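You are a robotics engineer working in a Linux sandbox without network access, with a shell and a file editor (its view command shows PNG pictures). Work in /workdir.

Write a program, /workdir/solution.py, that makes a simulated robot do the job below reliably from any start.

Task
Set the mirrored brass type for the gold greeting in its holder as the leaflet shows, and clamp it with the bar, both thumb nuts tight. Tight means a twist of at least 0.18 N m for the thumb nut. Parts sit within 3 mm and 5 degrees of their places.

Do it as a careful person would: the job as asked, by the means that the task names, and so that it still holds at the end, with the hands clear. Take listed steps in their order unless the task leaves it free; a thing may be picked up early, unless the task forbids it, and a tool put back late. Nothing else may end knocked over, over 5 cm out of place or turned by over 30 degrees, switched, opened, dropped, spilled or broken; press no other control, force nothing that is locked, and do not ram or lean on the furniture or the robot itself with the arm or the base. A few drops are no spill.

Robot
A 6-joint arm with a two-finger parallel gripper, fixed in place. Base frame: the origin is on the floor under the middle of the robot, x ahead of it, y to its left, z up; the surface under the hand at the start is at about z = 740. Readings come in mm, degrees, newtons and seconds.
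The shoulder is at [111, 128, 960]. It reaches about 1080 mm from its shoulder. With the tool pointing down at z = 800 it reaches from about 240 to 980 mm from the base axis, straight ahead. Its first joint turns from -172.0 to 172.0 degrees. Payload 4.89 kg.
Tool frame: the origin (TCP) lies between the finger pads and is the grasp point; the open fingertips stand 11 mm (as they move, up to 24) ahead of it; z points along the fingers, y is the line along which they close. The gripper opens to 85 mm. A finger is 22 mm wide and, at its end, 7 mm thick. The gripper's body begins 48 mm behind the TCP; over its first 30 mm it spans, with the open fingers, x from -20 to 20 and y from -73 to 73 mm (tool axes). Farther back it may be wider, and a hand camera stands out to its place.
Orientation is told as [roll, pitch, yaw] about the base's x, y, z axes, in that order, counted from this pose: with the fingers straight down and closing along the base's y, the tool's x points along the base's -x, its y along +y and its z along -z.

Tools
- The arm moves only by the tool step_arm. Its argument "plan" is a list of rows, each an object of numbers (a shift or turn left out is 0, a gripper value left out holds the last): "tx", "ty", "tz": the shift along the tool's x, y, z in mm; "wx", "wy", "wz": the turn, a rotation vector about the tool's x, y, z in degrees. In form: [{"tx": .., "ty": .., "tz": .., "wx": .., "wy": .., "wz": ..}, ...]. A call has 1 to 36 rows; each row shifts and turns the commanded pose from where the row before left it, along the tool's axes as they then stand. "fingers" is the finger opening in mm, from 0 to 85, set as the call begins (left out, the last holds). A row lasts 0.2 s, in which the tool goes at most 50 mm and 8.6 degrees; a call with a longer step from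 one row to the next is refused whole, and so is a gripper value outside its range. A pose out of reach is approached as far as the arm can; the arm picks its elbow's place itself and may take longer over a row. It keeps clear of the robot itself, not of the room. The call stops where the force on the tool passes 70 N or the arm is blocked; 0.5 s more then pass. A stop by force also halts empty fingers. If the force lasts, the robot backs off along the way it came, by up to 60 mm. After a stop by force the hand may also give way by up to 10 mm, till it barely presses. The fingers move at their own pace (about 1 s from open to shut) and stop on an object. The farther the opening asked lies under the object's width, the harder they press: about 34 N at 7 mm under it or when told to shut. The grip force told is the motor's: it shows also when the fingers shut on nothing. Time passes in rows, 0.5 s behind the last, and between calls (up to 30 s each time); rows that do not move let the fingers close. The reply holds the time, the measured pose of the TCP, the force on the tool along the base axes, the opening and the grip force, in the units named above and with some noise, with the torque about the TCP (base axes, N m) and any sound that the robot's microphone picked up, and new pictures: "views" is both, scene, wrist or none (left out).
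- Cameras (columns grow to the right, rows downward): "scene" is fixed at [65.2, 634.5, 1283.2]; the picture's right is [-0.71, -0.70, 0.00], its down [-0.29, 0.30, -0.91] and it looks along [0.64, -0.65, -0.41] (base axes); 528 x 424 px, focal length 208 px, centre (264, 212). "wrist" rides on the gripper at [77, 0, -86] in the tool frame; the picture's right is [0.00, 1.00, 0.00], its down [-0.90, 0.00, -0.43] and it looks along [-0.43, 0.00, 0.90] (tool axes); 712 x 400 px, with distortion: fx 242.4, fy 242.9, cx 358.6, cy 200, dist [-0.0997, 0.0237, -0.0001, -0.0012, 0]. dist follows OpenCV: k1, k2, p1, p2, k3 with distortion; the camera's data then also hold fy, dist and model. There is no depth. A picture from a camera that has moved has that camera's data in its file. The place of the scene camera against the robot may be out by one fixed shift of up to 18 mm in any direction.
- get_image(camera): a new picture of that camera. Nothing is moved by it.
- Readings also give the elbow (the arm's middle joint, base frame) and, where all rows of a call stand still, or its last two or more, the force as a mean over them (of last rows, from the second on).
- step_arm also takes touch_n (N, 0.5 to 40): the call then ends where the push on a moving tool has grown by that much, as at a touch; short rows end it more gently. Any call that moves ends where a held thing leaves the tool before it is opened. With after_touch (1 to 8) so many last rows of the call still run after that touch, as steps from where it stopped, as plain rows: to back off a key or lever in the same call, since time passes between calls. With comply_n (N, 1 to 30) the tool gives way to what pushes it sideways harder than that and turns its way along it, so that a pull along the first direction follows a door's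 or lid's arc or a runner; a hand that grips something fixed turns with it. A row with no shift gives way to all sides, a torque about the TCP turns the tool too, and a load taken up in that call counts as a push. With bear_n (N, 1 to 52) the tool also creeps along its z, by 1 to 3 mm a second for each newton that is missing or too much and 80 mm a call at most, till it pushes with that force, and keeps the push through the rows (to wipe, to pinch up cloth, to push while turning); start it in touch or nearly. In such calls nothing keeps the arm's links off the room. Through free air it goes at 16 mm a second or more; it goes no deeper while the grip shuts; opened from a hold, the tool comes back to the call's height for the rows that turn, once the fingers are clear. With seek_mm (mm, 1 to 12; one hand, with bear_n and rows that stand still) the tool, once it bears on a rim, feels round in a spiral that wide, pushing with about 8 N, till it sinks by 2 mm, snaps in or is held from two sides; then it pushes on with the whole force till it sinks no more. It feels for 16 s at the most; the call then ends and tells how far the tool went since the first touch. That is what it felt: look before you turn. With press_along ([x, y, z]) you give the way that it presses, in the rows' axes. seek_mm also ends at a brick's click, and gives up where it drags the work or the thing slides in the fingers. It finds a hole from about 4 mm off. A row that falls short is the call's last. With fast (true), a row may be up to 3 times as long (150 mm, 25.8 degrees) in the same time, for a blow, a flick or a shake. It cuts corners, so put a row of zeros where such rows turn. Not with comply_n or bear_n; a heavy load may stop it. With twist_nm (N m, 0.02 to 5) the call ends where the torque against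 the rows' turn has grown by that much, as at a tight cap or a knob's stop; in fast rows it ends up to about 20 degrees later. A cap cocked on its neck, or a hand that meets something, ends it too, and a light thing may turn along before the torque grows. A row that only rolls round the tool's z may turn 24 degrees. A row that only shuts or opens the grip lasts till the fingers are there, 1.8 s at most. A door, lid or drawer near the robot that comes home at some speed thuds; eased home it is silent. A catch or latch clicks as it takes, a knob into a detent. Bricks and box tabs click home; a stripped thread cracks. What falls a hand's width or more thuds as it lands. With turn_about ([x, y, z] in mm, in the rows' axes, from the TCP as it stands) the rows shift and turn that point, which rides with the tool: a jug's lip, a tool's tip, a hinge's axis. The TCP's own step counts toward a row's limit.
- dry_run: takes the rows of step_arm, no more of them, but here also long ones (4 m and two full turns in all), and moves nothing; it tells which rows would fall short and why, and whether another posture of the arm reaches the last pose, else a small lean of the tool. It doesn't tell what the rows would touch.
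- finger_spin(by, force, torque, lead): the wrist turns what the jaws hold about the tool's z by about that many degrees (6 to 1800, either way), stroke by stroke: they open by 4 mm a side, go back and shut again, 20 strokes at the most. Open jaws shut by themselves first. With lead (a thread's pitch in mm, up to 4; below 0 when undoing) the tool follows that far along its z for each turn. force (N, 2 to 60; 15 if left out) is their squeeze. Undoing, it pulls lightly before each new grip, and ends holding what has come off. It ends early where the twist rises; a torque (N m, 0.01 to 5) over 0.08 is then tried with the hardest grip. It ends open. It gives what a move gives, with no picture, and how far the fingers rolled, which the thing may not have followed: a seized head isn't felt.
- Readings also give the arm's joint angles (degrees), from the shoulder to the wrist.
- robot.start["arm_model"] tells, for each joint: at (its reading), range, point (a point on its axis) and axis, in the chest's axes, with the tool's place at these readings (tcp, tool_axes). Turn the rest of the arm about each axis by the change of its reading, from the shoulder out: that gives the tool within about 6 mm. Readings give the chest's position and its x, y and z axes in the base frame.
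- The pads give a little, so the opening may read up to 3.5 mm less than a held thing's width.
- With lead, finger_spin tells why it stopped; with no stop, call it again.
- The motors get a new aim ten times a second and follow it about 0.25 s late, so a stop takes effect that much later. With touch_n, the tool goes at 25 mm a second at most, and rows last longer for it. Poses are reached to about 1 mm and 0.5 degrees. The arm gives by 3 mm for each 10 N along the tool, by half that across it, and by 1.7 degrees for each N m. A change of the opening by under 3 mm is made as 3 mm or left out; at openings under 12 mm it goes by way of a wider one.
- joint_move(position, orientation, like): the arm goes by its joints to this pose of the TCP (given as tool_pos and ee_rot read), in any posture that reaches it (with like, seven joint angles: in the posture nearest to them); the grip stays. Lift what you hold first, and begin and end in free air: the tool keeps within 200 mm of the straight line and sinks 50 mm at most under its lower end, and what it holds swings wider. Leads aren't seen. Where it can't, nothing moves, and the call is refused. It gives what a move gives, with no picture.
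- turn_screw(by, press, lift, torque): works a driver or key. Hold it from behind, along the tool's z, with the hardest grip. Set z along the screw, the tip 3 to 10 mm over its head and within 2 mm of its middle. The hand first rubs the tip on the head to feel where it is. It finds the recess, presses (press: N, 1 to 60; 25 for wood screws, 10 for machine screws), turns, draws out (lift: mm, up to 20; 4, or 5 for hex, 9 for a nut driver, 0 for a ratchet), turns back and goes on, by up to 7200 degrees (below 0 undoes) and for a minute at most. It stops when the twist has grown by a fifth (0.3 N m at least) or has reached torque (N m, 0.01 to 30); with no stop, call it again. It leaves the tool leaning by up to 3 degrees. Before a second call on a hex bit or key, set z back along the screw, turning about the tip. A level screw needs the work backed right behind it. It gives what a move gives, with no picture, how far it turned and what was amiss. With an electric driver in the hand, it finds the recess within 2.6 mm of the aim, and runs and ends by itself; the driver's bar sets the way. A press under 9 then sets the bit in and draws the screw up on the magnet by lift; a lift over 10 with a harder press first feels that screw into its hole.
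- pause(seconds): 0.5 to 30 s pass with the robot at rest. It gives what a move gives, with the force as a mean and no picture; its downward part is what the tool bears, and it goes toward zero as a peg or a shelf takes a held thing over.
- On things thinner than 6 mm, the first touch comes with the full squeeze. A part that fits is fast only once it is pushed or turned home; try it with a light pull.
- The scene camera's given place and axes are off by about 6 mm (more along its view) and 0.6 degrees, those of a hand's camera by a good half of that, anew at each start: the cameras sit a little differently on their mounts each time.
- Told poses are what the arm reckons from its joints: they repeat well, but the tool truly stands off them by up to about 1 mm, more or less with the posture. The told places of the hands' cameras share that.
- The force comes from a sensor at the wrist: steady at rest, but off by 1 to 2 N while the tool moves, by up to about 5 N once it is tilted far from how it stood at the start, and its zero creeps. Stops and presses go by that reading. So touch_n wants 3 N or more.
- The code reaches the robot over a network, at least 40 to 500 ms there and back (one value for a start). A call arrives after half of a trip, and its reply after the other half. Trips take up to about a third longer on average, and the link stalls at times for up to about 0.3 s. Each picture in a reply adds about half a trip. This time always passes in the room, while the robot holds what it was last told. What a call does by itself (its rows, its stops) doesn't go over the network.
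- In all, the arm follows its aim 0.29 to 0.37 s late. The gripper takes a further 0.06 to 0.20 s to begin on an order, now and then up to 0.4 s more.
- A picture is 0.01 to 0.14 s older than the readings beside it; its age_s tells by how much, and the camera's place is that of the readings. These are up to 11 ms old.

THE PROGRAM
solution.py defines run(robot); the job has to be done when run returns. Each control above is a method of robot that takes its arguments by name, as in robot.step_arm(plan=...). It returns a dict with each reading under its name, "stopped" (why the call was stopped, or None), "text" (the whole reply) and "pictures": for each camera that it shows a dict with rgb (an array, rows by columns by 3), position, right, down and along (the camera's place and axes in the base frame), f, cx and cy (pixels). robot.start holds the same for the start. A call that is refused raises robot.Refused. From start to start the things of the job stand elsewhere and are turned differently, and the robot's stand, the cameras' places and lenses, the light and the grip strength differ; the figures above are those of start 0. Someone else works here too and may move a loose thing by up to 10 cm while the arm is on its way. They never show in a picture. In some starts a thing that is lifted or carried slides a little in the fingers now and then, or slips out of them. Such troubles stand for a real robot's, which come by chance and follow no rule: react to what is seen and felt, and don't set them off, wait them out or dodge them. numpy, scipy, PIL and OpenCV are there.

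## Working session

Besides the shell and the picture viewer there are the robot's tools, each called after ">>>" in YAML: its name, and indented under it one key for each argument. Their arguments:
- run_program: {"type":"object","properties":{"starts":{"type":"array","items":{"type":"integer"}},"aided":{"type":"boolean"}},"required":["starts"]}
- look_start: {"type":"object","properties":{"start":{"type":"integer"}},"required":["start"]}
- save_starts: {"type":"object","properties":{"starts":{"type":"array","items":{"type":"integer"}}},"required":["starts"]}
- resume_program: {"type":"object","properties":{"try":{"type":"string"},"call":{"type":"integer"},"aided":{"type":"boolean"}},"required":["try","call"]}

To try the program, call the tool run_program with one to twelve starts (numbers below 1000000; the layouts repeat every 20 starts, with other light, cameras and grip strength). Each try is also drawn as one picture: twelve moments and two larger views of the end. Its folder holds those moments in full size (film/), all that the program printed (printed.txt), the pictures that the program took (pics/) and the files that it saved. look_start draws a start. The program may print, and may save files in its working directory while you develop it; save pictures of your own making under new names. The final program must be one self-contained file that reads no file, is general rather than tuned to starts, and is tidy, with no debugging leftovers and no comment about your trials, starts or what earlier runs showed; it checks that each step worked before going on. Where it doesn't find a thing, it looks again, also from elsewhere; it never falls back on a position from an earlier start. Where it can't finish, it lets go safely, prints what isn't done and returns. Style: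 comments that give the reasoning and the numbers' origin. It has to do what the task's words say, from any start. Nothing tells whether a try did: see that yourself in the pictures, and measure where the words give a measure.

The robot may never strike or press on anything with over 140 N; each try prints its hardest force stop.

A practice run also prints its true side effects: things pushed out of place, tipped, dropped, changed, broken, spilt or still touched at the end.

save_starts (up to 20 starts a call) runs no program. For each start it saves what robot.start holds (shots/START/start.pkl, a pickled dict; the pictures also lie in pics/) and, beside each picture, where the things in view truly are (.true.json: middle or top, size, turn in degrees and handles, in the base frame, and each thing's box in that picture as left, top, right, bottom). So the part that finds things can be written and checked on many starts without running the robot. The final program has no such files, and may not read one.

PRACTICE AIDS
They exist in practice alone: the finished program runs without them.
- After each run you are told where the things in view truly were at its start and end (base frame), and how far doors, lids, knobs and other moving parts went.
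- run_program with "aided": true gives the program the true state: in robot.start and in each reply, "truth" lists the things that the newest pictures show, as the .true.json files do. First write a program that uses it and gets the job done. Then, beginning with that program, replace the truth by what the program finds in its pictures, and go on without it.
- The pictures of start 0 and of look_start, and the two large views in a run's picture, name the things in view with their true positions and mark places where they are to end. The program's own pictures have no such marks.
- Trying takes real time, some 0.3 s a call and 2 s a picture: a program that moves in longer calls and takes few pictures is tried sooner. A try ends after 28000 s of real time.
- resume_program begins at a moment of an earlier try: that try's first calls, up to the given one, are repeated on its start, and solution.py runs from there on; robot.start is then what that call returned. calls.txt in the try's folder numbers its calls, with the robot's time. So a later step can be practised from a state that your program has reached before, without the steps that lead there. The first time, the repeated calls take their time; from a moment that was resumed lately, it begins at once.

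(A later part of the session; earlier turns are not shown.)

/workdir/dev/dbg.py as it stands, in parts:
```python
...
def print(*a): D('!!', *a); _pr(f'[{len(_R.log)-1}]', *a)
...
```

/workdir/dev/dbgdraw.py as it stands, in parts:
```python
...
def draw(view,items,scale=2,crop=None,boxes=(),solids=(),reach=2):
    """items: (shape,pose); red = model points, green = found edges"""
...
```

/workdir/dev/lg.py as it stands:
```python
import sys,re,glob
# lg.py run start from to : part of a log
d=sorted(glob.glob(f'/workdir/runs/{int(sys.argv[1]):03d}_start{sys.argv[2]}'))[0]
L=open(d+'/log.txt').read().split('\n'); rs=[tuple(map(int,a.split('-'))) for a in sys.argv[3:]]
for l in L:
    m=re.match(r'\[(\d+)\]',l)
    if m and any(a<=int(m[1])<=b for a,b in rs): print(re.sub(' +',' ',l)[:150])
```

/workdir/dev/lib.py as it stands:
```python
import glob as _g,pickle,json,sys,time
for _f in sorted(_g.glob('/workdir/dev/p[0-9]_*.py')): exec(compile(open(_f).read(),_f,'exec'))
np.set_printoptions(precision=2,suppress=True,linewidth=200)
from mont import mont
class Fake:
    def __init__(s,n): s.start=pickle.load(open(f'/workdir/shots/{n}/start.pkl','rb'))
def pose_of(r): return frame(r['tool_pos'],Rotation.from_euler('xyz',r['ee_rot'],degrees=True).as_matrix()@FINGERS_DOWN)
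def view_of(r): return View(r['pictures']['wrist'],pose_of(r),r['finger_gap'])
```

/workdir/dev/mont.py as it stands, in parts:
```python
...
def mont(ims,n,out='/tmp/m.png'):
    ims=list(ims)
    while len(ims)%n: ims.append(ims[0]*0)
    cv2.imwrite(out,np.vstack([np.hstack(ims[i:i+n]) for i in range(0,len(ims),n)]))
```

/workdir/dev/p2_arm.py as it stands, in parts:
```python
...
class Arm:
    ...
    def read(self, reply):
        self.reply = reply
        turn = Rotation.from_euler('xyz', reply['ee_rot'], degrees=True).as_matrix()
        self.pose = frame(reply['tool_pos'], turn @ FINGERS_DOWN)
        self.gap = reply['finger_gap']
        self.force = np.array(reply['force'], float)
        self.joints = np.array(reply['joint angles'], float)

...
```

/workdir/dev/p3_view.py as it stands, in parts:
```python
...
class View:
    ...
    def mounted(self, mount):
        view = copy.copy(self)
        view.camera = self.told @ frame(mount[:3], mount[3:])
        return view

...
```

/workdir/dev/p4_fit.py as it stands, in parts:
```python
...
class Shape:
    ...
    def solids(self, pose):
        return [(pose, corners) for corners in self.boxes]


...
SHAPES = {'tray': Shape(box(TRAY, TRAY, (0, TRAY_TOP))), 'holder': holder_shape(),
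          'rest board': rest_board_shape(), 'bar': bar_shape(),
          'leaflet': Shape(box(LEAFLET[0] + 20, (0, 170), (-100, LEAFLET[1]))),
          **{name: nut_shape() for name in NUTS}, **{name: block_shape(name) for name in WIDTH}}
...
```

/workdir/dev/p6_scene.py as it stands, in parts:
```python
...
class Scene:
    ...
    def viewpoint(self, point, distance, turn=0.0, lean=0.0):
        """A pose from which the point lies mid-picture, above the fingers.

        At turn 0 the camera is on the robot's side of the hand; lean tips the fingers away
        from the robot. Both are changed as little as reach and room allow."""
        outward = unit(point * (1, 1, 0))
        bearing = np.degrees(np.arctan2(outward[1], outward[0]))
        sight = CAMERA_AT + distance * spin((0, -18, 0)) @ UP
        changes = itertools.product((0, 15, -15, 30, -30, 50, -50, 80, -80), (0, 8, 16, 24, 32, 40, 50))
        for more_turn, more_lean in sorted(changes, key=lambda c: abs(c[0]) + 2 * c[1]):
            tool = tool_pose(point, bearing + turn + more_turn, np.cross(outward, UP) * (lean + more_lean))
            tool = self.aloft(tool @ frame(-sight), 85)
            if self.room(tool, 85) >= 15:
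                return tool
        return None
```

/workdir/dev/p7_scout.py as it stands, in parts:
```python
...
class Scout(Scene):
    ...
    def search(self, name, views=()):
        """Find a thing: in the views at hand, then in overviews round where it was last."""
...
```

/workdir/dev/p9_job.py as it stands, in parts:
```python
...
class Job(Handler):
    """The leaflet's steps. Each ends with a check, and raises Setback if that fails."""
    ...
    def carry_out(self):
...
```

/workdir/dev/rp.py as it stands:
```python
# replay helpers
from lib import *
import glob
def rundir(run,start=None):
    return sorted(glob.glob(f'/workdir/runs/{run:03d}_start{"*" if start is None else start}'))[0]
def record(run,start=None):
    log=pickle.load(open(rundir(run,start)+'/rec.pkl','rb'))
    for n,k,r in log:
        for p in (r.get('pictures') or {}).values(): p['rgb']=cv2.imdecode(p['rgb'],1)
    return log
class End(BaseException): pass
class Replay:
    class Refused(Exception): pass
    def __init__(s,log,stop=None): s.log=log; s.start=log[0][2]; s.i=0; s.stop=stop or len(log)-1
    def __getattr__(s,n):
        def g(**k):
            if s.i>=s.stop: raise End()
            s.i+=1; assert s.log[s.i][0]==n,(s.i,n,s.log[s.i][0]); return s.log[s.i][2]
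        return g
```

```bash
cd /workdir/dev; python3 lg.py 23 4 160-172; echo; python3 lg.py 23 5 172-184; echo; python3 lg.py 23 3 130-235
```

```text
[160] feel False [-1.3 -0.3 11.6] yaw -0.25 F [ 0.3 0.3 -2.2] M [-0.6 0.5 0.1] gap 27.90
[161] feel False [ 1. 0. 11.4] yaw -0.25 F [-3.6 -0.5 -2.6] M [-1.1 1.8 0.3] gap 27.90
[162] feel False [ 1. -0.4 0.3] yaw -0.15 F [-3.7 0.3 2.3] M [0.6 2.2 0.6] gap 27.90
[164] fit follow_holder ['holder'] [-0.1 0.1 -0.8 0. 0. -0. ] 0.77
[164] fit inspect ['heart'] [ 0.6 -0.8 0.1 -0.9 1. 0. ] 0.79
[164] fit_bar bar 0 t 497.40
[164] grip [-80. 0. 25.9] lean 0.00 31.00 True at [847.4 168.9 759. ]
[165] fit <genexpr> ['bar'] [-0.8 0.1 0. 0. 0. 0. ] 0.85
[171] fit hover ['bar'] [ 0. -0.7 7.3 0. 0. 0.1] 0.78
[171] fit hover ['bar'] [ 0. -0.7 10.7 0. 0. 0.1] 0.77
[171] fit hover ['bar'] [-0. -0.2 7.9 0. 0. 0.1] 0.59
[171] fit hover ['bar'] [ 0. -0.2 7.9 0. 0. 0. ] 0.36
[171] fit follow_holder ['holder'] [ 1.4 -0.8 0.3 0. 0. -0.1] 0.99
[171] put_down t 512.80
[171] spot [ 736.5 -105.8 740. ]
[171] !! Cannot go on: there is no place to put the bar down
[171] put_down t 512.80
[171] spot [ 736.5 -105.8 740. ]
[171] !! The hand could not be brought clear: there is no place to put the bar down
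[171] !! Not done: bar not in place, first nut not in place, second nut not in place, first nut not tight, second nut not tight

[172] feel False [-1.9 -0.3 11.4] yaw 0.20 F [-0.1 0.9 -2.8] M [-1.4 -0.1 0.1] gap 28.00
[173] feel False [ 1.6 0. 11.3] yaw 0.20 F [-1.7 1.2 -2.9] M [-1.1 1.3 -0.1] gap 28.00
[174] feel True [ 1.5 -0.5 1.3] yaw 0.20 F [-0.8 1.1 -3.3] M [-1.2 0.8 0. ] gap 28.00
[176] fit follow_holder ['holder'] [ 0.3 -0. -0.4 0. 0. -0. ] 0.74
[176] fit inspect ['heart'] [ 0.9 -1.1 0.3 -1.1 1.1 0.3] 0.83
[176] fit_bar bar 0 t 535.80
[176] grip [-80. 0. 25.9] lean 0.00 31.00 True at [900.9 174. 759. ]
[177] fit <genexpr> ['bar'] [-0.4 0.4 0. 0. 0. 0.1] 0.94
[183] fit hover ['bar'] [-0. -0.5 8.9 -0. -0. -0.1] 0.74
[183] fit hover ['bar'] [-0. -0.5 12.2 -0. -0. -0.1] 0.72
[183] fit hover ['bar'] [ 0. 0.3 6.8 -0. 0. -0.1] 0.44
[183] fit hover ['bar'] [ 0. 0.7 7.2 -0. 0. -0.1] 0.41
[183] fit follow_holder ['holder'] [ 1.6 -0.7 1. 0. 0. -0.1] 0.98
[183] put_down t 550.70
[183] spot [741.1 15.9 740. ]
[183] !! Cannot go on: there is no place to put the bar down
[183] put_down t 550.70
[183] spot [741.1 15.9 740. ]
[183] !! The hand could not be brought clear: there is no place to put the bar down
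[183] !! Not done: bar not in place, first nut not in place, second nut not in place, first nut not tight, second nut not tight

[133] fit hover ['L'] [-0.3 -0. -0.1 -0.1 0.2 0.3] 0.83
[133] fit hover ['L'] [-0.7 -0.2 3.1 -0.2 -0.1 0.4] 0.83
[133] fit hover ['L'] [-2.4 -0.4 5.1 -0. 12.1 -0.5] 0.30
[133] fit hover ['L'] [-2.9 -0.8 5.6 0.2 9.3 -1.3] 0.20
[133] fit follow_holder ['holder'] [0.4 0. 0.2 0. 0. 0. ] 0.98
[135] feel False [-1.7 -0.7 12.2] yaw -0.01 F [ 0.1 -0.2 -0.5] M [0.4 0.2 0.2] gap 28.10
[136] feel True [-1.7 -0.1 0.1] yaw -0.01 F [-0.1 0.1 1.3] M [1.9 0. 0. ] gap 28.10
[138] feel True [ 0. -0.2 2.5] yaw -0.01 F [-0.9 0.3 -0.2] M [ 1.4 -0. -0.3] gap 28.10
[139] feel True [ 0.2 -0.2 0.1] yaw -0.11 F [-0.6 0.5 0.9] M [ 1.3 -0.4 -0.3] gap 28.10
[141] fit follow_holder ['holder'] [-0.1 0.1 0.1 0. 0. 0. ] 0.98
[141] fit inspect ['L'] [ 0.4 -0. -0.2 -0.2 -0.2 0.2] 0.74
[141] set_block O 0 t 411.40
[141] grip [ 0. 0. 37.8] lean 0.00 44.00 True at [534. 453. 747.]
[143] fit <genexpr> ['O'] [-0.3 -0.7 0. 0. 0. 0.1] 0.82
[143] fit <genexpr> ['O'] [-0.4 -0.6 0. 0. 0. -5.3] 0.81
[143] fit <genexpr> ['O'] [-0.3 -0.7 0. 0. 0. 5.4] 0.81
[143] fit <genexpr> ['O'] [ -0.5 -0.6 0. 0. 0. -10.6] 0.79
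[143] fit <genexpr> ['O'] [-0.2 -0.7 0. 0. 0. 10.7] 0.80
[150] fit hover ['O'] [ 0.1 -0.1 0.3 0.1 0.1 -0.5] 0.80
[150] fit hover ['O'] [-0.1 -0.1 4.1 0.1 0.1 -0.3] 0.80
[150] fit hover ['O'] [-0.3 -0.2 7.8 -0. 0.2 -0.1] 0.81
[150] fit hover ['O'] [-1.1 -0.7 3.4 -0. -1.1 -1.7] 0.10
[150] fit follow_holder ['holder'] [ 0.1 -0. 0.3 0. 0. -0.1] 0.98
[152] feel False [-1. -0.4 11.6] yaw 0.24 F [-0.1 -0.6 -1.2] M [ 0.9 -0.2 0.1] gap 28.10
[153] feel True [-1.1 0.3 0.5] yaw 0.24 F [ 0.2 0.3 -0.8] M [ 1.6 0.3 -0.1] gap 28.10
[155] feel True [0.3 0.3 3.4] yaw 0.04 F [-0.8 -0.1 -1.4] M [ 1.5 -0.1 -0.2] gap 28.10
[156] feel False [0.4 0.4 0.2] yaw 0.04 F [-0.5 0.3 1.6] M [ 0.8 0.2 -0.1] gap 28.10
[158] fit follow_holder ['holder'] [ 0. -0. 0.4 0. 0. 0. ] 0.97
[158] fit inspect ['O'] [ 0.3 1. 0.3 1.4 -0. 0.3] 0.88
[158] set_block V 0 t 454.90
[158] grip [ 0. 0. 37.8] lean 0.00 44.00 True at [388.6 464.3 747. ]
[160] fit <genexpr> ['V'] [-0.4 0.5 0. 0. 0. 0.2] 0.77
[167] fit hover ['V'] [-0.7 0.1 0.1 -0.1 0.2 0.4] 0.84
[167] fit hover ['V'] [-0.9 0.1 3.8 -0.2 0.1 0.5] 0.84
[167] fit hover ['V'] [-1.7 0.1 2.8 -0. 6.1 -2.2] 0.11
[167] fit hover ['V'] [-1.8 -0.4 3.9 0.3 3. -1. ] 0.09
[167] fit follow_holder ['holder'] [ 0.1 0.4 0.4 0. 0. -0.1] 0.90
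[169] feel False [-1.5 -0.2 11.4] yaw 0.12 F [ 0.3 -0.3 -1. ] M [0.5 0.4 0.1] gap 28.10
[170] feel True [-2.4 0.3 0.2] yaw 0.12 F [ 0.5 -0.7 -1. ] M [0.8 0.8 0.3] gap 28.10
[172] feel True [-0.2 0.4 2.8] yaw 0.02 F [-0.9 -0.5 -1.1] M [ 0.8 -0. 0.1] gap 28.10
[173] feel False [-0.2 0.4 0.2] yaw 0.02 F [-0.4 0.3 1.9] M [0.2 0.3 0. ] gap 28.10
[175] fit follow_holder ['holder'] [-0.3 -0.4 0.1 0. 0. 0.1] 0.90
[175] fit inspect ['V'] [ 0.5 0. 0. -0.2 0.1 0.1] 0.72
[175] set_block E 0 t 499.10
[175] grip [-2. 0. 37.8] lean 0.00 44.00 True at [538.9 554.6 747. ]
[177] fit <genexpr> ['E'] [ 0.2 -0.3 0. 0. 0. 0.2] 0.87
[184] fit hover ['E'] [-0.3 -0.1 -3.9 0.3 1.2 -0.1] 0.81
[184] fit hover ['E'] [-0.6 -0.2 -0.5 0.2 1. -0. ] 0.83
[184] fit hover ['E'] [-0.8 -0.3 3. 0.1 0.9 0. ] 0.84
[184] fit hover ['E'] [-1. -0.3 6.6 0.1 0.8 0.1] 0.84
[184] fit follow_holder ['holder'] [0.4 0.3 0.2 0. 0. 0. ] 0.82
[186] feel False [-1.8 0.5 11.6] yaw 0.20 F [ 0.1 -0.6 -0.2] M [0.9 0.3 0.3] gap 28.10
[187] feel False [-1.3 0.2 0.8] yaw 0.20 F [-0.6 -0.2 5.7] M [1.4 1.1 0.3] gap 28.10
[189] feel True [0. 0.1 1. ] yaw -0.00 F [-0.1 -0.4 1.3] M [ 0.7 0.6 -0.3] gap 28.10
[190] feel True [0. 0. 1.] yaw -0.00 F [ 0.4 -0.6 2.1] M [0.5 0.3 0.1] gap 28.10
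[192] fit follow_holder ['holder'] [ 0.1 0.2 0.2 0. 0. -0. ] 0.91
[192] fit inspect ['E'] [ 0.6 0.1 0.1 0. -0.3 0.3] 0.78
[192] set_block heart 0 t 543.00
[192] grip [ 0. 0. 37.8] lean 0.00 44.00 True at [482.2 388.9 747. ]
[194] fit <genexpr> ['heart'] [-0.6 -0.2 0. 0. 0. -0. ] 0.79
[199] STOP step_arm stopped in row 4: the held thing left the tool; the commanded pose is now the measured one 
[199] !! Setback: stopped in row 4: the held thing left the tool; the commanded pose is now the measured one
[199] recover t 561.90
[201] set_block heart 1 t 564.20
[201] search heart t 564.20
[202] examine heart [482.9 390.2 763. ] t 567.90
[205] find_pose [482.5 389.4 747.5] tilt 1.16 yaw -41.31 share 0.75 vote 0.5848494
[205] fit examine ['heart'] [-0.1 0.2 0. 0. 0. 0.3] 0.76
[205] grip [ 0. 0. 37.8] lean 0.00 44.00 True at [482.5 389.9 747. ]
[206] fit <genexpr> ['heart'] [-0.3 -0.1 0. 0. 0. -0.1] 0.77
[213] fit hover ['heart'] [-0.2 0.2 0.3 0. 0.5 0. ] 0.83
[213] fit hover ['heart'] [-0.4 0.2 4. 0. 0.5 0.1] 0.81
[213] fit hover ['heart'] [-0.6 0.2 7.7 -0. 0.4 0.2] 0.81
[213] fit hover ['heart'] [-3.8 0.1 7.9 -0.1 24.8 0. ] 0.41
[213] fit follow_holder ['holder'] [0. 0.1 0.5 0. 0. 0. ] 0.79
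[215] feel False [-1.4 -0.2 11.3] yaw 0.05 F [ 0.2 -0.1 -0.8] M [0.2 0.3 0.1] gap 28.10
[216] feel True [-0.3 -0.2 11.7] yaw 0.05 F [-0.4 0. -1.3] M [-0. 0.4 0. ] gap 28.10
[217] feel True [-0.5 0.4 2.7] yaw -0.04 F [-0.6 0.5 -1.5] M [ 0.6 -0.2 0. ] gap 28.10
[218] STOP step_arm stopped in row 6: it sank and bears again, or is held from two sides; the commanded pose is now the measured one 
[218] seek True [-2.6 0.2 2.3] yaw -0.15 F [ 0.6 0.4 -1.1] M [0. 1. 0.] gap 28.10
[220] fit follow_holder ['holder'] [0.1 0. 0.6 0. 0. 0. ] 0.82
[220] fit inspect ['heart'] [-0.5 -0.8 0.8 -1.6 -0.2 0.3] 0.83
[220] fit_bar bar 0 t 621.60
[220] grip [-80. 0. 25.9] lean 0.00 31.00 True at [881.4 133.2 759. ]
[221] fit <genexpr> ['bar'] [-0.4 0.5 0. 0. 0. 0. ] 0.91
[227] fit hover ['bar'] [ 0. -0.4 4.3 0. 0. -0.2] 0.55
[227] fit hover ['bar'] [-0. -0.1 -1.1 0. 0. -0.2] 0.77
[227] fit hover ['bar'] [-0. -0.1 2.3 0. 0. -0.2] 0.77
[227] fit hover ['bar'] [-0. -0.1 6. 0. 0. -0.2] 0.76
[227] fit follow_holder ['holder'] [-0.1 -0.3 0.1 0. 0. -0. ] 0.88
[228] STOP step_arm stopped in row 7: the held thing left the tool; the commanded pose is now the measured one 
[228] !! Setback: stopped in row 7: the held thing left the tool; the commanded pose is now the measured one
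[228] recover t 639.40
[230] fit_bar bar 1 t 641.70
[230] search bar t 641.70
[231] examine bar [575.9 324.1 764. ] t 647.20
[234] find_pose [577.2 327. 738.8] tilt 3.72 yaw 52.53 share 0.59 vote 0.98948103
[234] fit examine ['bar'] [-0.1 0.1 0. 0. 0. -0. ] 0.61
[234] spot [672.8 100. 740. ]
[234] !! Setback: there is no room to grip the bar
[234] recover t 659.20
```

```bash
cd /workdir/dev; cat > v9.py <<'E'
from rp import *
from dbgdraw import draw
ims=[]
for s,i in ((4,171),(5,183),(3,227),(8,None)):
    log=record(23,s)
    if i is None:
        import re
        L=open(rundir(23,s)+'/log.txt').read()
        i=int(re.search(r"\[(\d+)\]    fit hover \['bar'\]",L)[1])
    R=Replay(log,i); j=Job(R)
    state={}
    f0=Job.hover
    def hv(self,place,offset,slack):
        state['in']=self.in_hand.copy(); return f0(self,place,offset,slack)
    Job.hover=hv
    try: j.carry_out()
    except (End,GiveUp): pass
    Job.hover=f0
    v=view_of(log[i][2]).mounted(j.arm.mount)
    P=v.tool@state['in']
    pickle.dump((v,P,j.poses),open(f'/tmp/bar{s}.pkl','wb'))
    ims.append(draw(v,[],1,boxes=SHAPES['bar'].solids(P)))
mont(ims,2)
E
python3 v9.py
```

```text
Setback: stopped in row 4: the held thing left the tool; the commanded pose is now the measured one
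Setback: stopped in row 4: the held thing left the tool; the commanded pose is now the measured one
Setback: stopped in row 7: the held thing left the tool; the commanded pose is now the measured one
Setback: stopped in row 4: the held thing left the tool; the commanded pose is now the measured one
Setback: stopped in row 5: the held thing left the tool; the commanded pose is now the measured one
Setback: the I is not where it was
Setback: stopped in row 3: the held thing left the tool; the commanded pose is now the measured one
```

View /tmp/m.png

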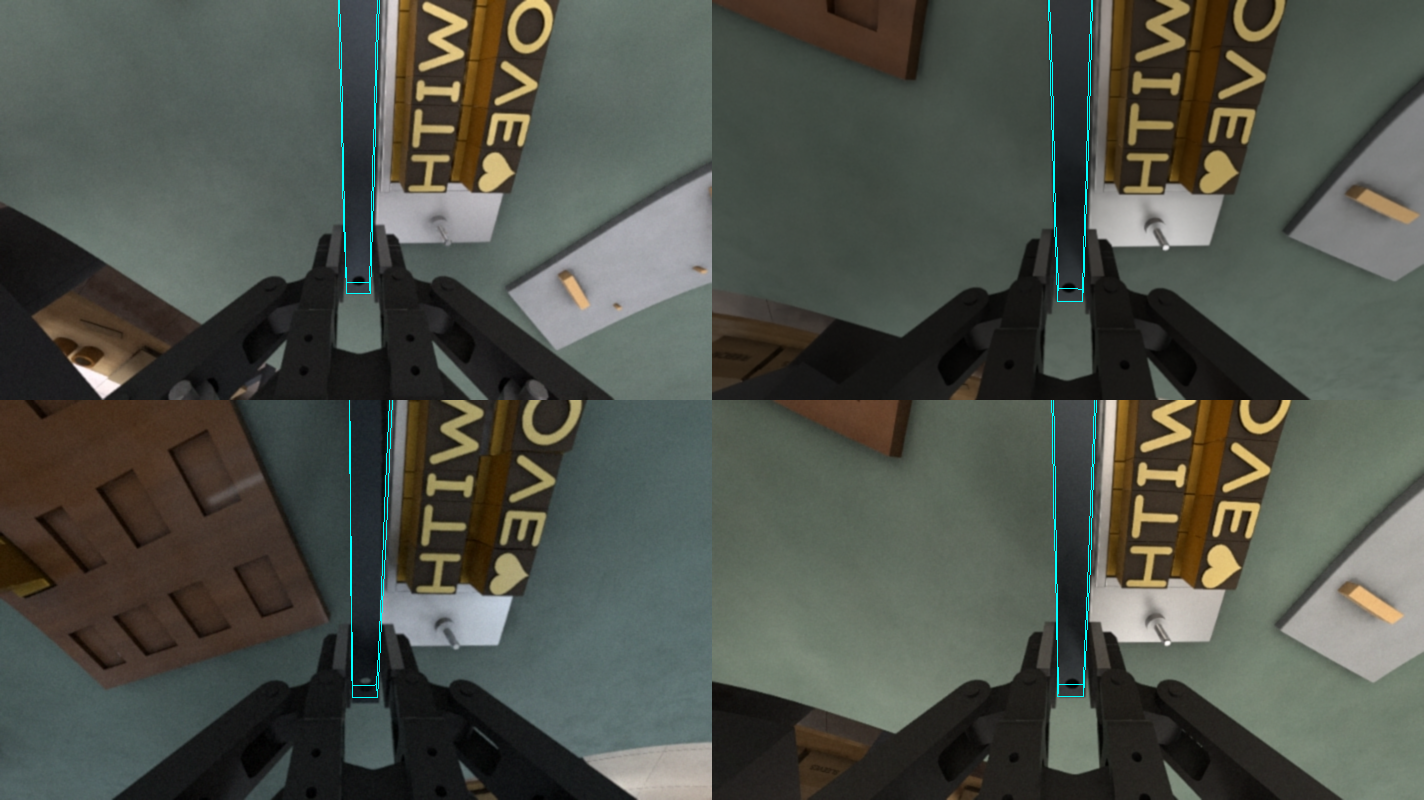

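```bash
cd /workdir/dev; cat > v10.py <<'E'
from rp import *
log=record(23,3)
ims=[]
for i in (158,175,184,192,213,220):
    im=log[i][2]['pictures']['wrist']['rgb'][:,:,::-1].copy()
    im=cv2.resize(im[0:300,200:520],None,fx=1.5,fy=1.5,interpolation=cv2.INTER_CUBIC)
    cv2.putText(im,str(i),(5,20),0,0.7,(255,255,255),2); ims.append(im)
mont(ims,3)
for i in range(184,221):
    r=log[i][2]; k=log[i][1]
    print(i,log[i][0],{a:b for a,b in k.items() if a not in('plan','views')},len(k.get('plan',[])),r['t'],np.array(r['tool_pos']),np.array(r['force']),r['finger_gap'],(r['stopped'] or '')[:60])
E
python3 v10.py
```

```text
184 step_arm {} 2 528.5 [653.4 237.8 837.2] [ 0.3 -0.2 -0.5] 28.1 
185 step_arm {} 2 530.0 [651.2 237.3 830. ] [ 0.1  0.  -0.2] 28.1 
186 step_arm {'touch_n': 6} 7 532.1 [651.  237.4 804.9] [ 0.4 -0.5 -0.2] 28.1 
187 step_arm {'touch_n': 6} 10 534.9 [651.7 237.3 794.1] [-0.4 -0.5  5.7] 28.1 
188 step_arm {} 2 536.0 [651.6 237.4 794.1] [ 0.4 -0.2  1.7] 28.1 
189 step_arm {'touch_n': 4.0} 7 538.0 [653.  238.  794.3] [ 0.1 -0.4  1.3] 28.1 stopped in row 7: the force on the tool changed by as much a
190 step_arm {'touch_n': 4} 4 539.4 [652.9 237.9 794.3] [ 0.7 -0.3  2.1] 28.1 stopped in row 4: the force on the tool changed by as much a
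191 step_arm {'fingers': 35.0} 3 541.2 [652.8 237.8 794.2] [ 0.4 -0.7  1.3] 35.5 
192 step_arm {} 5 543.0 [651.5 237.6 842.8] [ 0.2 -0.1  1. ] 35.5 
193 step_arm {'fingers': 44.0} 36 552.0 [486.  384.4 833.4] [0.3 0.  1.3] 44.4 
194 step_arm {'fingers': 44.0} 2 553.1 [481.3 388.5 832.8] [ 0.3 -0.1  1.3] 44.4 
195 step_arm {'fingers': 44.0} 4 554.9 [481.2 388.2 806.1] [ 0.3 -0.3  1.2] 44.4 
196 step_arm {'touch_n': 6} 6 556.9 [481.8 388.9 784.1] [ 0.5 -0.5  1.4] 44.4 
197 step_arm {'fingers': 0.0} 5 559.0 [481.8 388.9 784.2] [ 0.  -0.7  1.8] 28.1 
198 step_arm {} 3 560.4 [481.6 389.  796.4] [ 0.   0.2 -0.8] 28.1 
199 step_arm {} 4 561.9 [481.6 388.9 837. ] [0.1 0.3 1.2] 0.0 stopped in row 4: the held thing left the tool; the commande
200 step_arm {} 2 563.0 [481.5 388.9 836.8] [0.1 0.2 1.2] 0.0 
201 step_arm {} 2 564.2 [481.6 388.8 846.8] [0.3 0.3 1. ] 0.0 
202 step_arm {} 14 567.9 [ 445.2  360.2 1093.3] [0.5 0.3 1.1] 0.0 
203 step_arm {} 14 571.8 [485.8 384.6 894.6] [0.4 0.4 1.1] 0.0 
204 step_arm {} 14 575.6 [487.4 394.2 894.4] [0.4 0.2 1.8] 0.0 
205 step_arm {} 14 579.3 [478.5 394.1 894.9] [0.6 0.1 1.6] 0.0 
206 step_arm {'fingers': 44.0} 3 584.5 [482.3 390.1 834.7] [0.3 0.  1.8] 44.4 
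207 step_arm {'fingers': 44.0} 4 586.2 [482.3 390.  807.1] [ 0.  -0.2  1.6] 44.4 
208 step_arm {'touch_n': 6} 6 588.2 [482.4 390.1 784.6] [0.7 0.5 1. ] 44.4 
209 step_arm {'fingers': 0.0} 5 590.4 [482.3 390.1 784.5] [-0.3  0.5  1.6] 28.1 
210 step_arm {} 3 591.7 [482.1 390.  796.5] [ 0.6  0.  -1.4] 28.1 
211 step_arm {} 4 593.3 [481.9 389.9 837.2] [ 0.1  0.  -1.6] 28.1 
212 step_arm {} 36 602.4 [631.9 225.1 837.8] [ 0.   0.4 -0.7] 28.1 
213 step_arm {} 1 603.4 [631.9 225.2 837.9] [-0.1  0.2 -0.8] 28.1 
214 step_arm {} 2 604.8 [630.4 224.  824.9] [ 0.2  0.3 -0.4] 28.1 
215 step_arm {'touch_n': 6} 7 606.9 [630.9 224.2 800.5] [ 0.2  0.  -0.8] 28.1 
216 step_arm {'touch_n': 5.0} 7 608.9 [632.1 224.9 800.9] [-0.4 -0.2 -1.3] 28.1 stopped in row 7: the force on the tool changed by as much a
217 step_arm {'touch_n': 6} 10 611.3 [631.4 225.  791.9] [-0.8  0.1 -1.5] 28.1 stopped in row 9: the force on the tool changed by as much a
218 step_arm {'bear_n': 10, 'seek_mm': 2.5} 6 618.0 [629.3 223.6 791.5] [ 0.3  0.6 -1.1] 28.1 stopped in row 6: it sank and bears again, or is held from t
219 step_arm {'fingers': 35.0} 3 619.8 [629.8 223.8 791.7] [ 0.7 -0.4  1.4] 35.5 
220 step_arm {} 5 621.6 [629.  223.1 839.7] [0.4 0.1 1.3] 35.5 
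```

View /tmp/m.png

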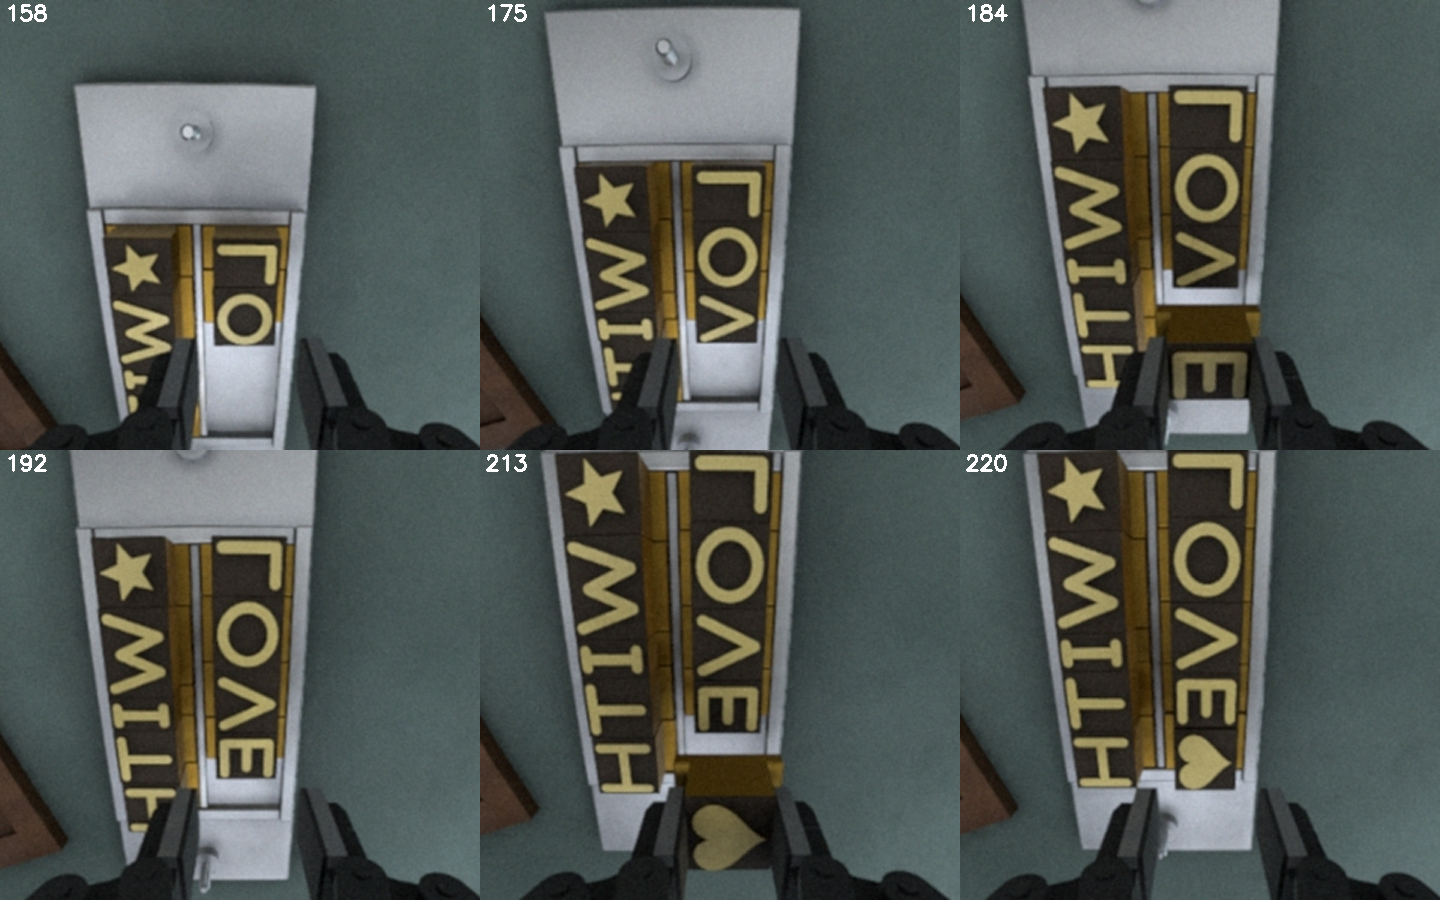

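```bash
cd /workdir/dev; cat > v10.py <<'E'
from rp import *
for s,a,b in ((3,220,231),(4,164,172),(5,176,184)):
  log=record(23,s)
  for i in range(a,b):
    r=log[i][2]; k=log[i][1]
    print(i,{a:b for a,b in k.items() if a not in('plan','views')},len(k.get('plan',[])),r['t'],np.array(r['tool_pos']),np.array(r['ee_rot']),np.array(r['force']),np.array(r['moment']),r['finger_gap'],(r['stopped'] or '')[:30])
print(log[1][2].keys())
log=record(23,3); print(log[228][2]['text'])
ims=[]
for i in (221,227,231,232):
    im=log[i][2]['pictures']['wrist']['rgb'][:,:,::-1].copy()
    cv2.putText(im,str(i),(5,20),0,0.7,(255,255,255),2); ims.append(im)
mont(ims,2)
E
python3 v10.py
```

```text
220 {} 5 621.6 [629.  223.1 839.7] [   0.     1.5 -148.9] [0.4 0.1 1.3] [ 0.01  0.05 -0.02] 35.5 
221 {'fingers': 31.0} 7 624.1 [825.7  75.6 835.3] [  -0.1    0.  -134. ] [0.  0.1 1.5] [-0.01  0.    0.  ] 30.8 
222 {'fingers': 31.0} 4 625.8 [825.1  76.1 806.7] [   0.    0. -134.] [-0.1  0.   1.4] [ 0.   -0.04  0.  ] 30.4 
223 {'touch_n': 6} 6 627.8 [825.4  76.1 784.9] [   0.    0. -134.] [0.1 0.1 1.7] [ 0.   -0.01  0.01] 30.4 
224 {'fingers': 0.0} 4 629.9 [825.4  76.1 784.8] [   0.     0.1 -134. ] [0.5 0.1 1.5] [ 0.05 -0.03 -0.02] 14.8 
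225 {} 3 631.3 [824.9  75.7 796.2] [   0.    -0.3 -134. ] [ 0.2  0.3 -1.3] [-0.16  0.16  0.02] 14.8 
226 {} 3 632.7 [825.2  76.1 826.6] [  -0.1    0.  -134. ] [ 0.5 -0.1 -0.9] [-0.07  0.13 -0.01] 14.8 
227 {} 18 637.1 [561.  284.3 830.5] [  -0.1    0.  -148.5] [ 0.1 -0.1 -0.5] [-0.02  0.09  0.01] 14.8 
228 {} 8 639.4 [595.1 228.5 825.1] [  -0.2    0.2 -148.5] [ 0.1 -0.3  1.2] [0.04 0.01 0.  ] 0.0 stopped in row 7: the held thi
229 {} 2 640.6 [595.  228.5 824.7] [  -0.1    0.2 -148.5] [-0.3  0.1  1.6] [-0.02 -0.04  0.  ] 0.0 
230 {} 2 641.7 [595.  228.5 834.8] [  -0.1    0.2 -148.5] [0.5 0.1 1. ] [-0.02  0.06  0.  ] 0.0 
164 {} 5 497.4 [651.1 247.7 835. ] [  0.3   0.3 -86.7] [ 0.   0.2 -0.2] [-0.03 -0.03 -0.01] 35.6 
165 {'fingers': 31.0} 7 500.0 [792.1 110.  835.5] [   0.1    0.1 -133.5] [-0.9  0.7 -0.1] [-0.09 -0.14 -0.01] 31.6 
166 {'fingers': 31.0} 4 501.8 [792.  110.2 807.3] [   0.1    0.1 -133.4] [-0.2  0.2  0.2] [-0.03 -0.04  0.01] 31.6 
167 {'touch_n': 6} 6 503.9 [792.  110.3 785.2] [   0.1    0.1 -133.4] [-0.2  0.4  0.2] [-0.06 -0.06  0.02] 31.6 
168 {'fingers': 0.0} 4 506.1 [791.9 110.3 785.3] [   0.1    0.1 -133.4] [-0.7  0.2  0.2] [-0.02 -0.09  0.02] 14.8 
169 {} 3 507.6 [791.5 110.2 796.7] [   0.    -0.3 -133.4] [-0.2  0.5 -2.8] [-0.23  0.08  0.01] 14.8 
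170 {} 3 509.1 [791.7 109.9 826.8] [  -0.1   -0.1 -133.4] [-0.2  0.1 -2.9] [-0.16  0.07 -0.04] 14.8 
171 {} 14 512.8 [565.6 208.5 832.2] [  0.1   0.2 -86.5] [ 0.1  0.1 -2.5] [-0.22 -0.02  0.  ] 14.8 
176 {} 5 535.8 [712.1 220.7 837.8] [   0.     0.8 -112.8] [-0.9  0.  -1.2] [ 0.   -0.13  0.  ] 35.2 
177 {'fingers': 31.0} 5 537.9 [844.7 117.1 834.4] [  -0.3    0.2 -135. ] [-0.4  0.5 -0.3] [-0.08 -0.06 -0.01] 31.2 
178 {'fingers': 31.0} 4 539.8 [843.3 117.5 807.3] [  -0.3    0.2 -134.9] [-0.3 -0.1 -0.5] [ 0.01 -0.04  0.02] 31.2 
179 {'touch_n': 6} 6 541.8 [843.4 117.5 785. ] [  -0.3    0.2 -134.9] [-0.3  0.4 -0.2] [-0.06 -0.03  0.01] 31.2 
180 {'fingers': 0.0} 4 544.0 [843.4 117.4 784.2] [  -0.3    0.2 -134.9] [-0.9  0.2 -0.6] [ 0.02 -0.12  0.05] 14.7 
181 {} 3 545.5 [843.3 117.2 796.4] [  -0.3   -0.1 -134.9] [-0.6 -0.5 -3.2] [-0.08  0.07  0.  ] 14.7 
182 {} 3 546.9 [843.7 117.1 825.1] [  -0.3   -0.1 -134.9] [ 0.3  0.3 -4. ] [-0.2   0.2  -0.01] 14.7 
183 {} 14 550.7 [618.8 225.4 830.7] [  -0.3    0.3 -113. ] [ 0.1  0.3 -3.1] [-0.23  0.08  0.01] 14.7 
dict_keys(['stopped', 'text', 't', 'tool_pos', 'ee_rot', 'force', 'moment', 'finger_gap', 'gripper_force', 'joint angles', 'elbow', "joints allow a turn about the tool's z of", 'chest position', 'chest axes', 'pictures'])
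t: 639.4
tool_pos: [595.1, 228.5, 825.1]
ee_rot: [-0.2, 0.2, -148.5]
force: [0.1, -0.3, 1.2]
moment: [0.04, 0.01, 0.0]
finger_gap: 0.0
gripper_force: 16.0
joint angles: [9.7, 26.0, 0.0, 108.6, 134.7, 89.8, 158.2]
elbow: [241.9, 37.9, 1342.0]
joints allow a turn about the tool's z of: [10.0, -330.0]
chest position: [-0.1, 0.0, 959.9]
chest axes: [[1.0, 0.0, 0.0], [0.0, 1.0, 0.0], [0.0, 0.0, 1.0]]
stopped in row 7: the held thing left the tool; the commanded pose is now the measured one
```

View /tmp/m.png

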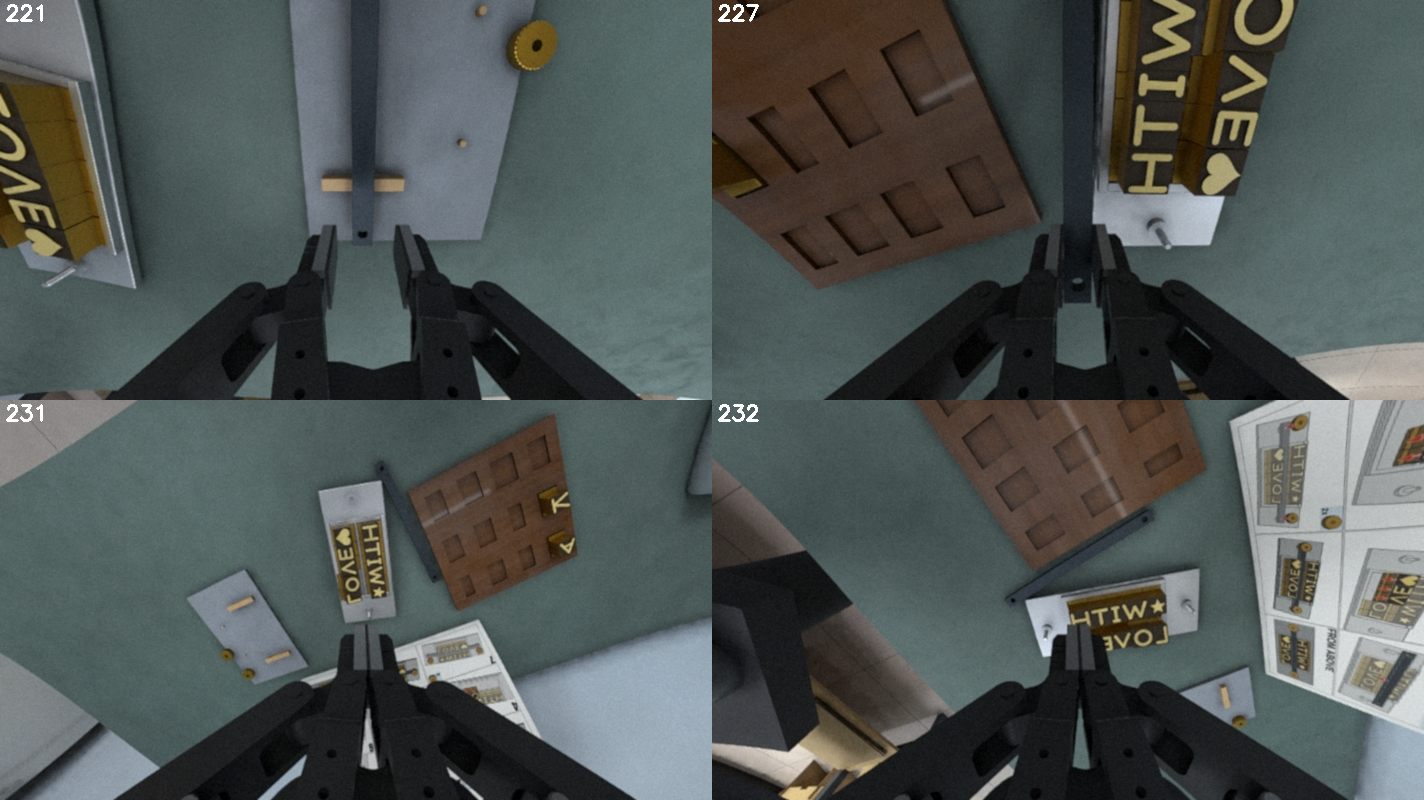

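```bash
cd /workdir/dev; cat > v10.py <<'E'
from rp import *
import re
for run,s in ((22,6),(22,7),(22,0),(23,1),(23,3),(23,4),(23,5),(23,8),(23,9)):
    log=record(run,s)
    g=[(r['gripper_force']) for n,k,r in log if 14<r['finger_gap']<16]
    g2=[(r['gripper_force']) for n,k,r in log if 27<r['finger_gap']<29]
    print(run,s,g[:8],np.median(g2))
log=record(23,1)
ims=[]
for i in (104,105,106,107):
    im=log[i][2]['pictures']['wrist']['rgb'][:,:,::-1].copy()
    cv2.putText(im,str(i),(5,20),0,0.7,(255,255,255),2); ims.append(im)
mont(ims,2)
E
python3 v10.py; python3 lg.py 23 1 96-108
```

```text
22 6 [38.8, 39.2, 38.5, 38.6, 38.8, 38.7] 38.8
22 7 [42.8, 42.6, 42.7, 42.5, 43.5, 42.7] 42.7
22 0 [34.4, 33.9, 33.5, 33.9, 33.7, 34.1] 33.8
23 1 [] 23.8
23 3 [19.9, 19.7, 19.8, 19.7] 19.8
23 4 [28.0, 28.0, 28.1, 28.2] 27.8
23 5 [43.4, 43.4, 43.4, 44.1] 43.8
23 8 [32.7, 32.5, 33.4, 32.9, 33.0, 33.4, 32.9, 33.0] 32.8
23 9 [41.6, 41.7, 41.8, 41.8, 41.0, 42.1] 41.8
[101] STOP step_arm stopped in row 23: the held thing left the tool; the commanded pose is now the measured one 
[101] !! Setback: stopped in row 23: the held thing left the tool; the commanded pose is now the measured one
[101] recover t 328.10
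[103] set_block L 1 t 330.50
[103] search L t 330.50
[104] examine L [656.4 274. 758. ] t 333.50
[107] find_pose [643.7 279.3 749.1] tilt 81.33 yaw 158.55 share 0.62 vote 0.8914234
[107] fit examine ['L'] [ 2.7 0.7 0. 0. 0. -1.5] 0.13
[107] spot [ 645.8 -100.7 740. ]
[107] !! Setback: there is no room to grip the L
[107] recover t 344.90
```

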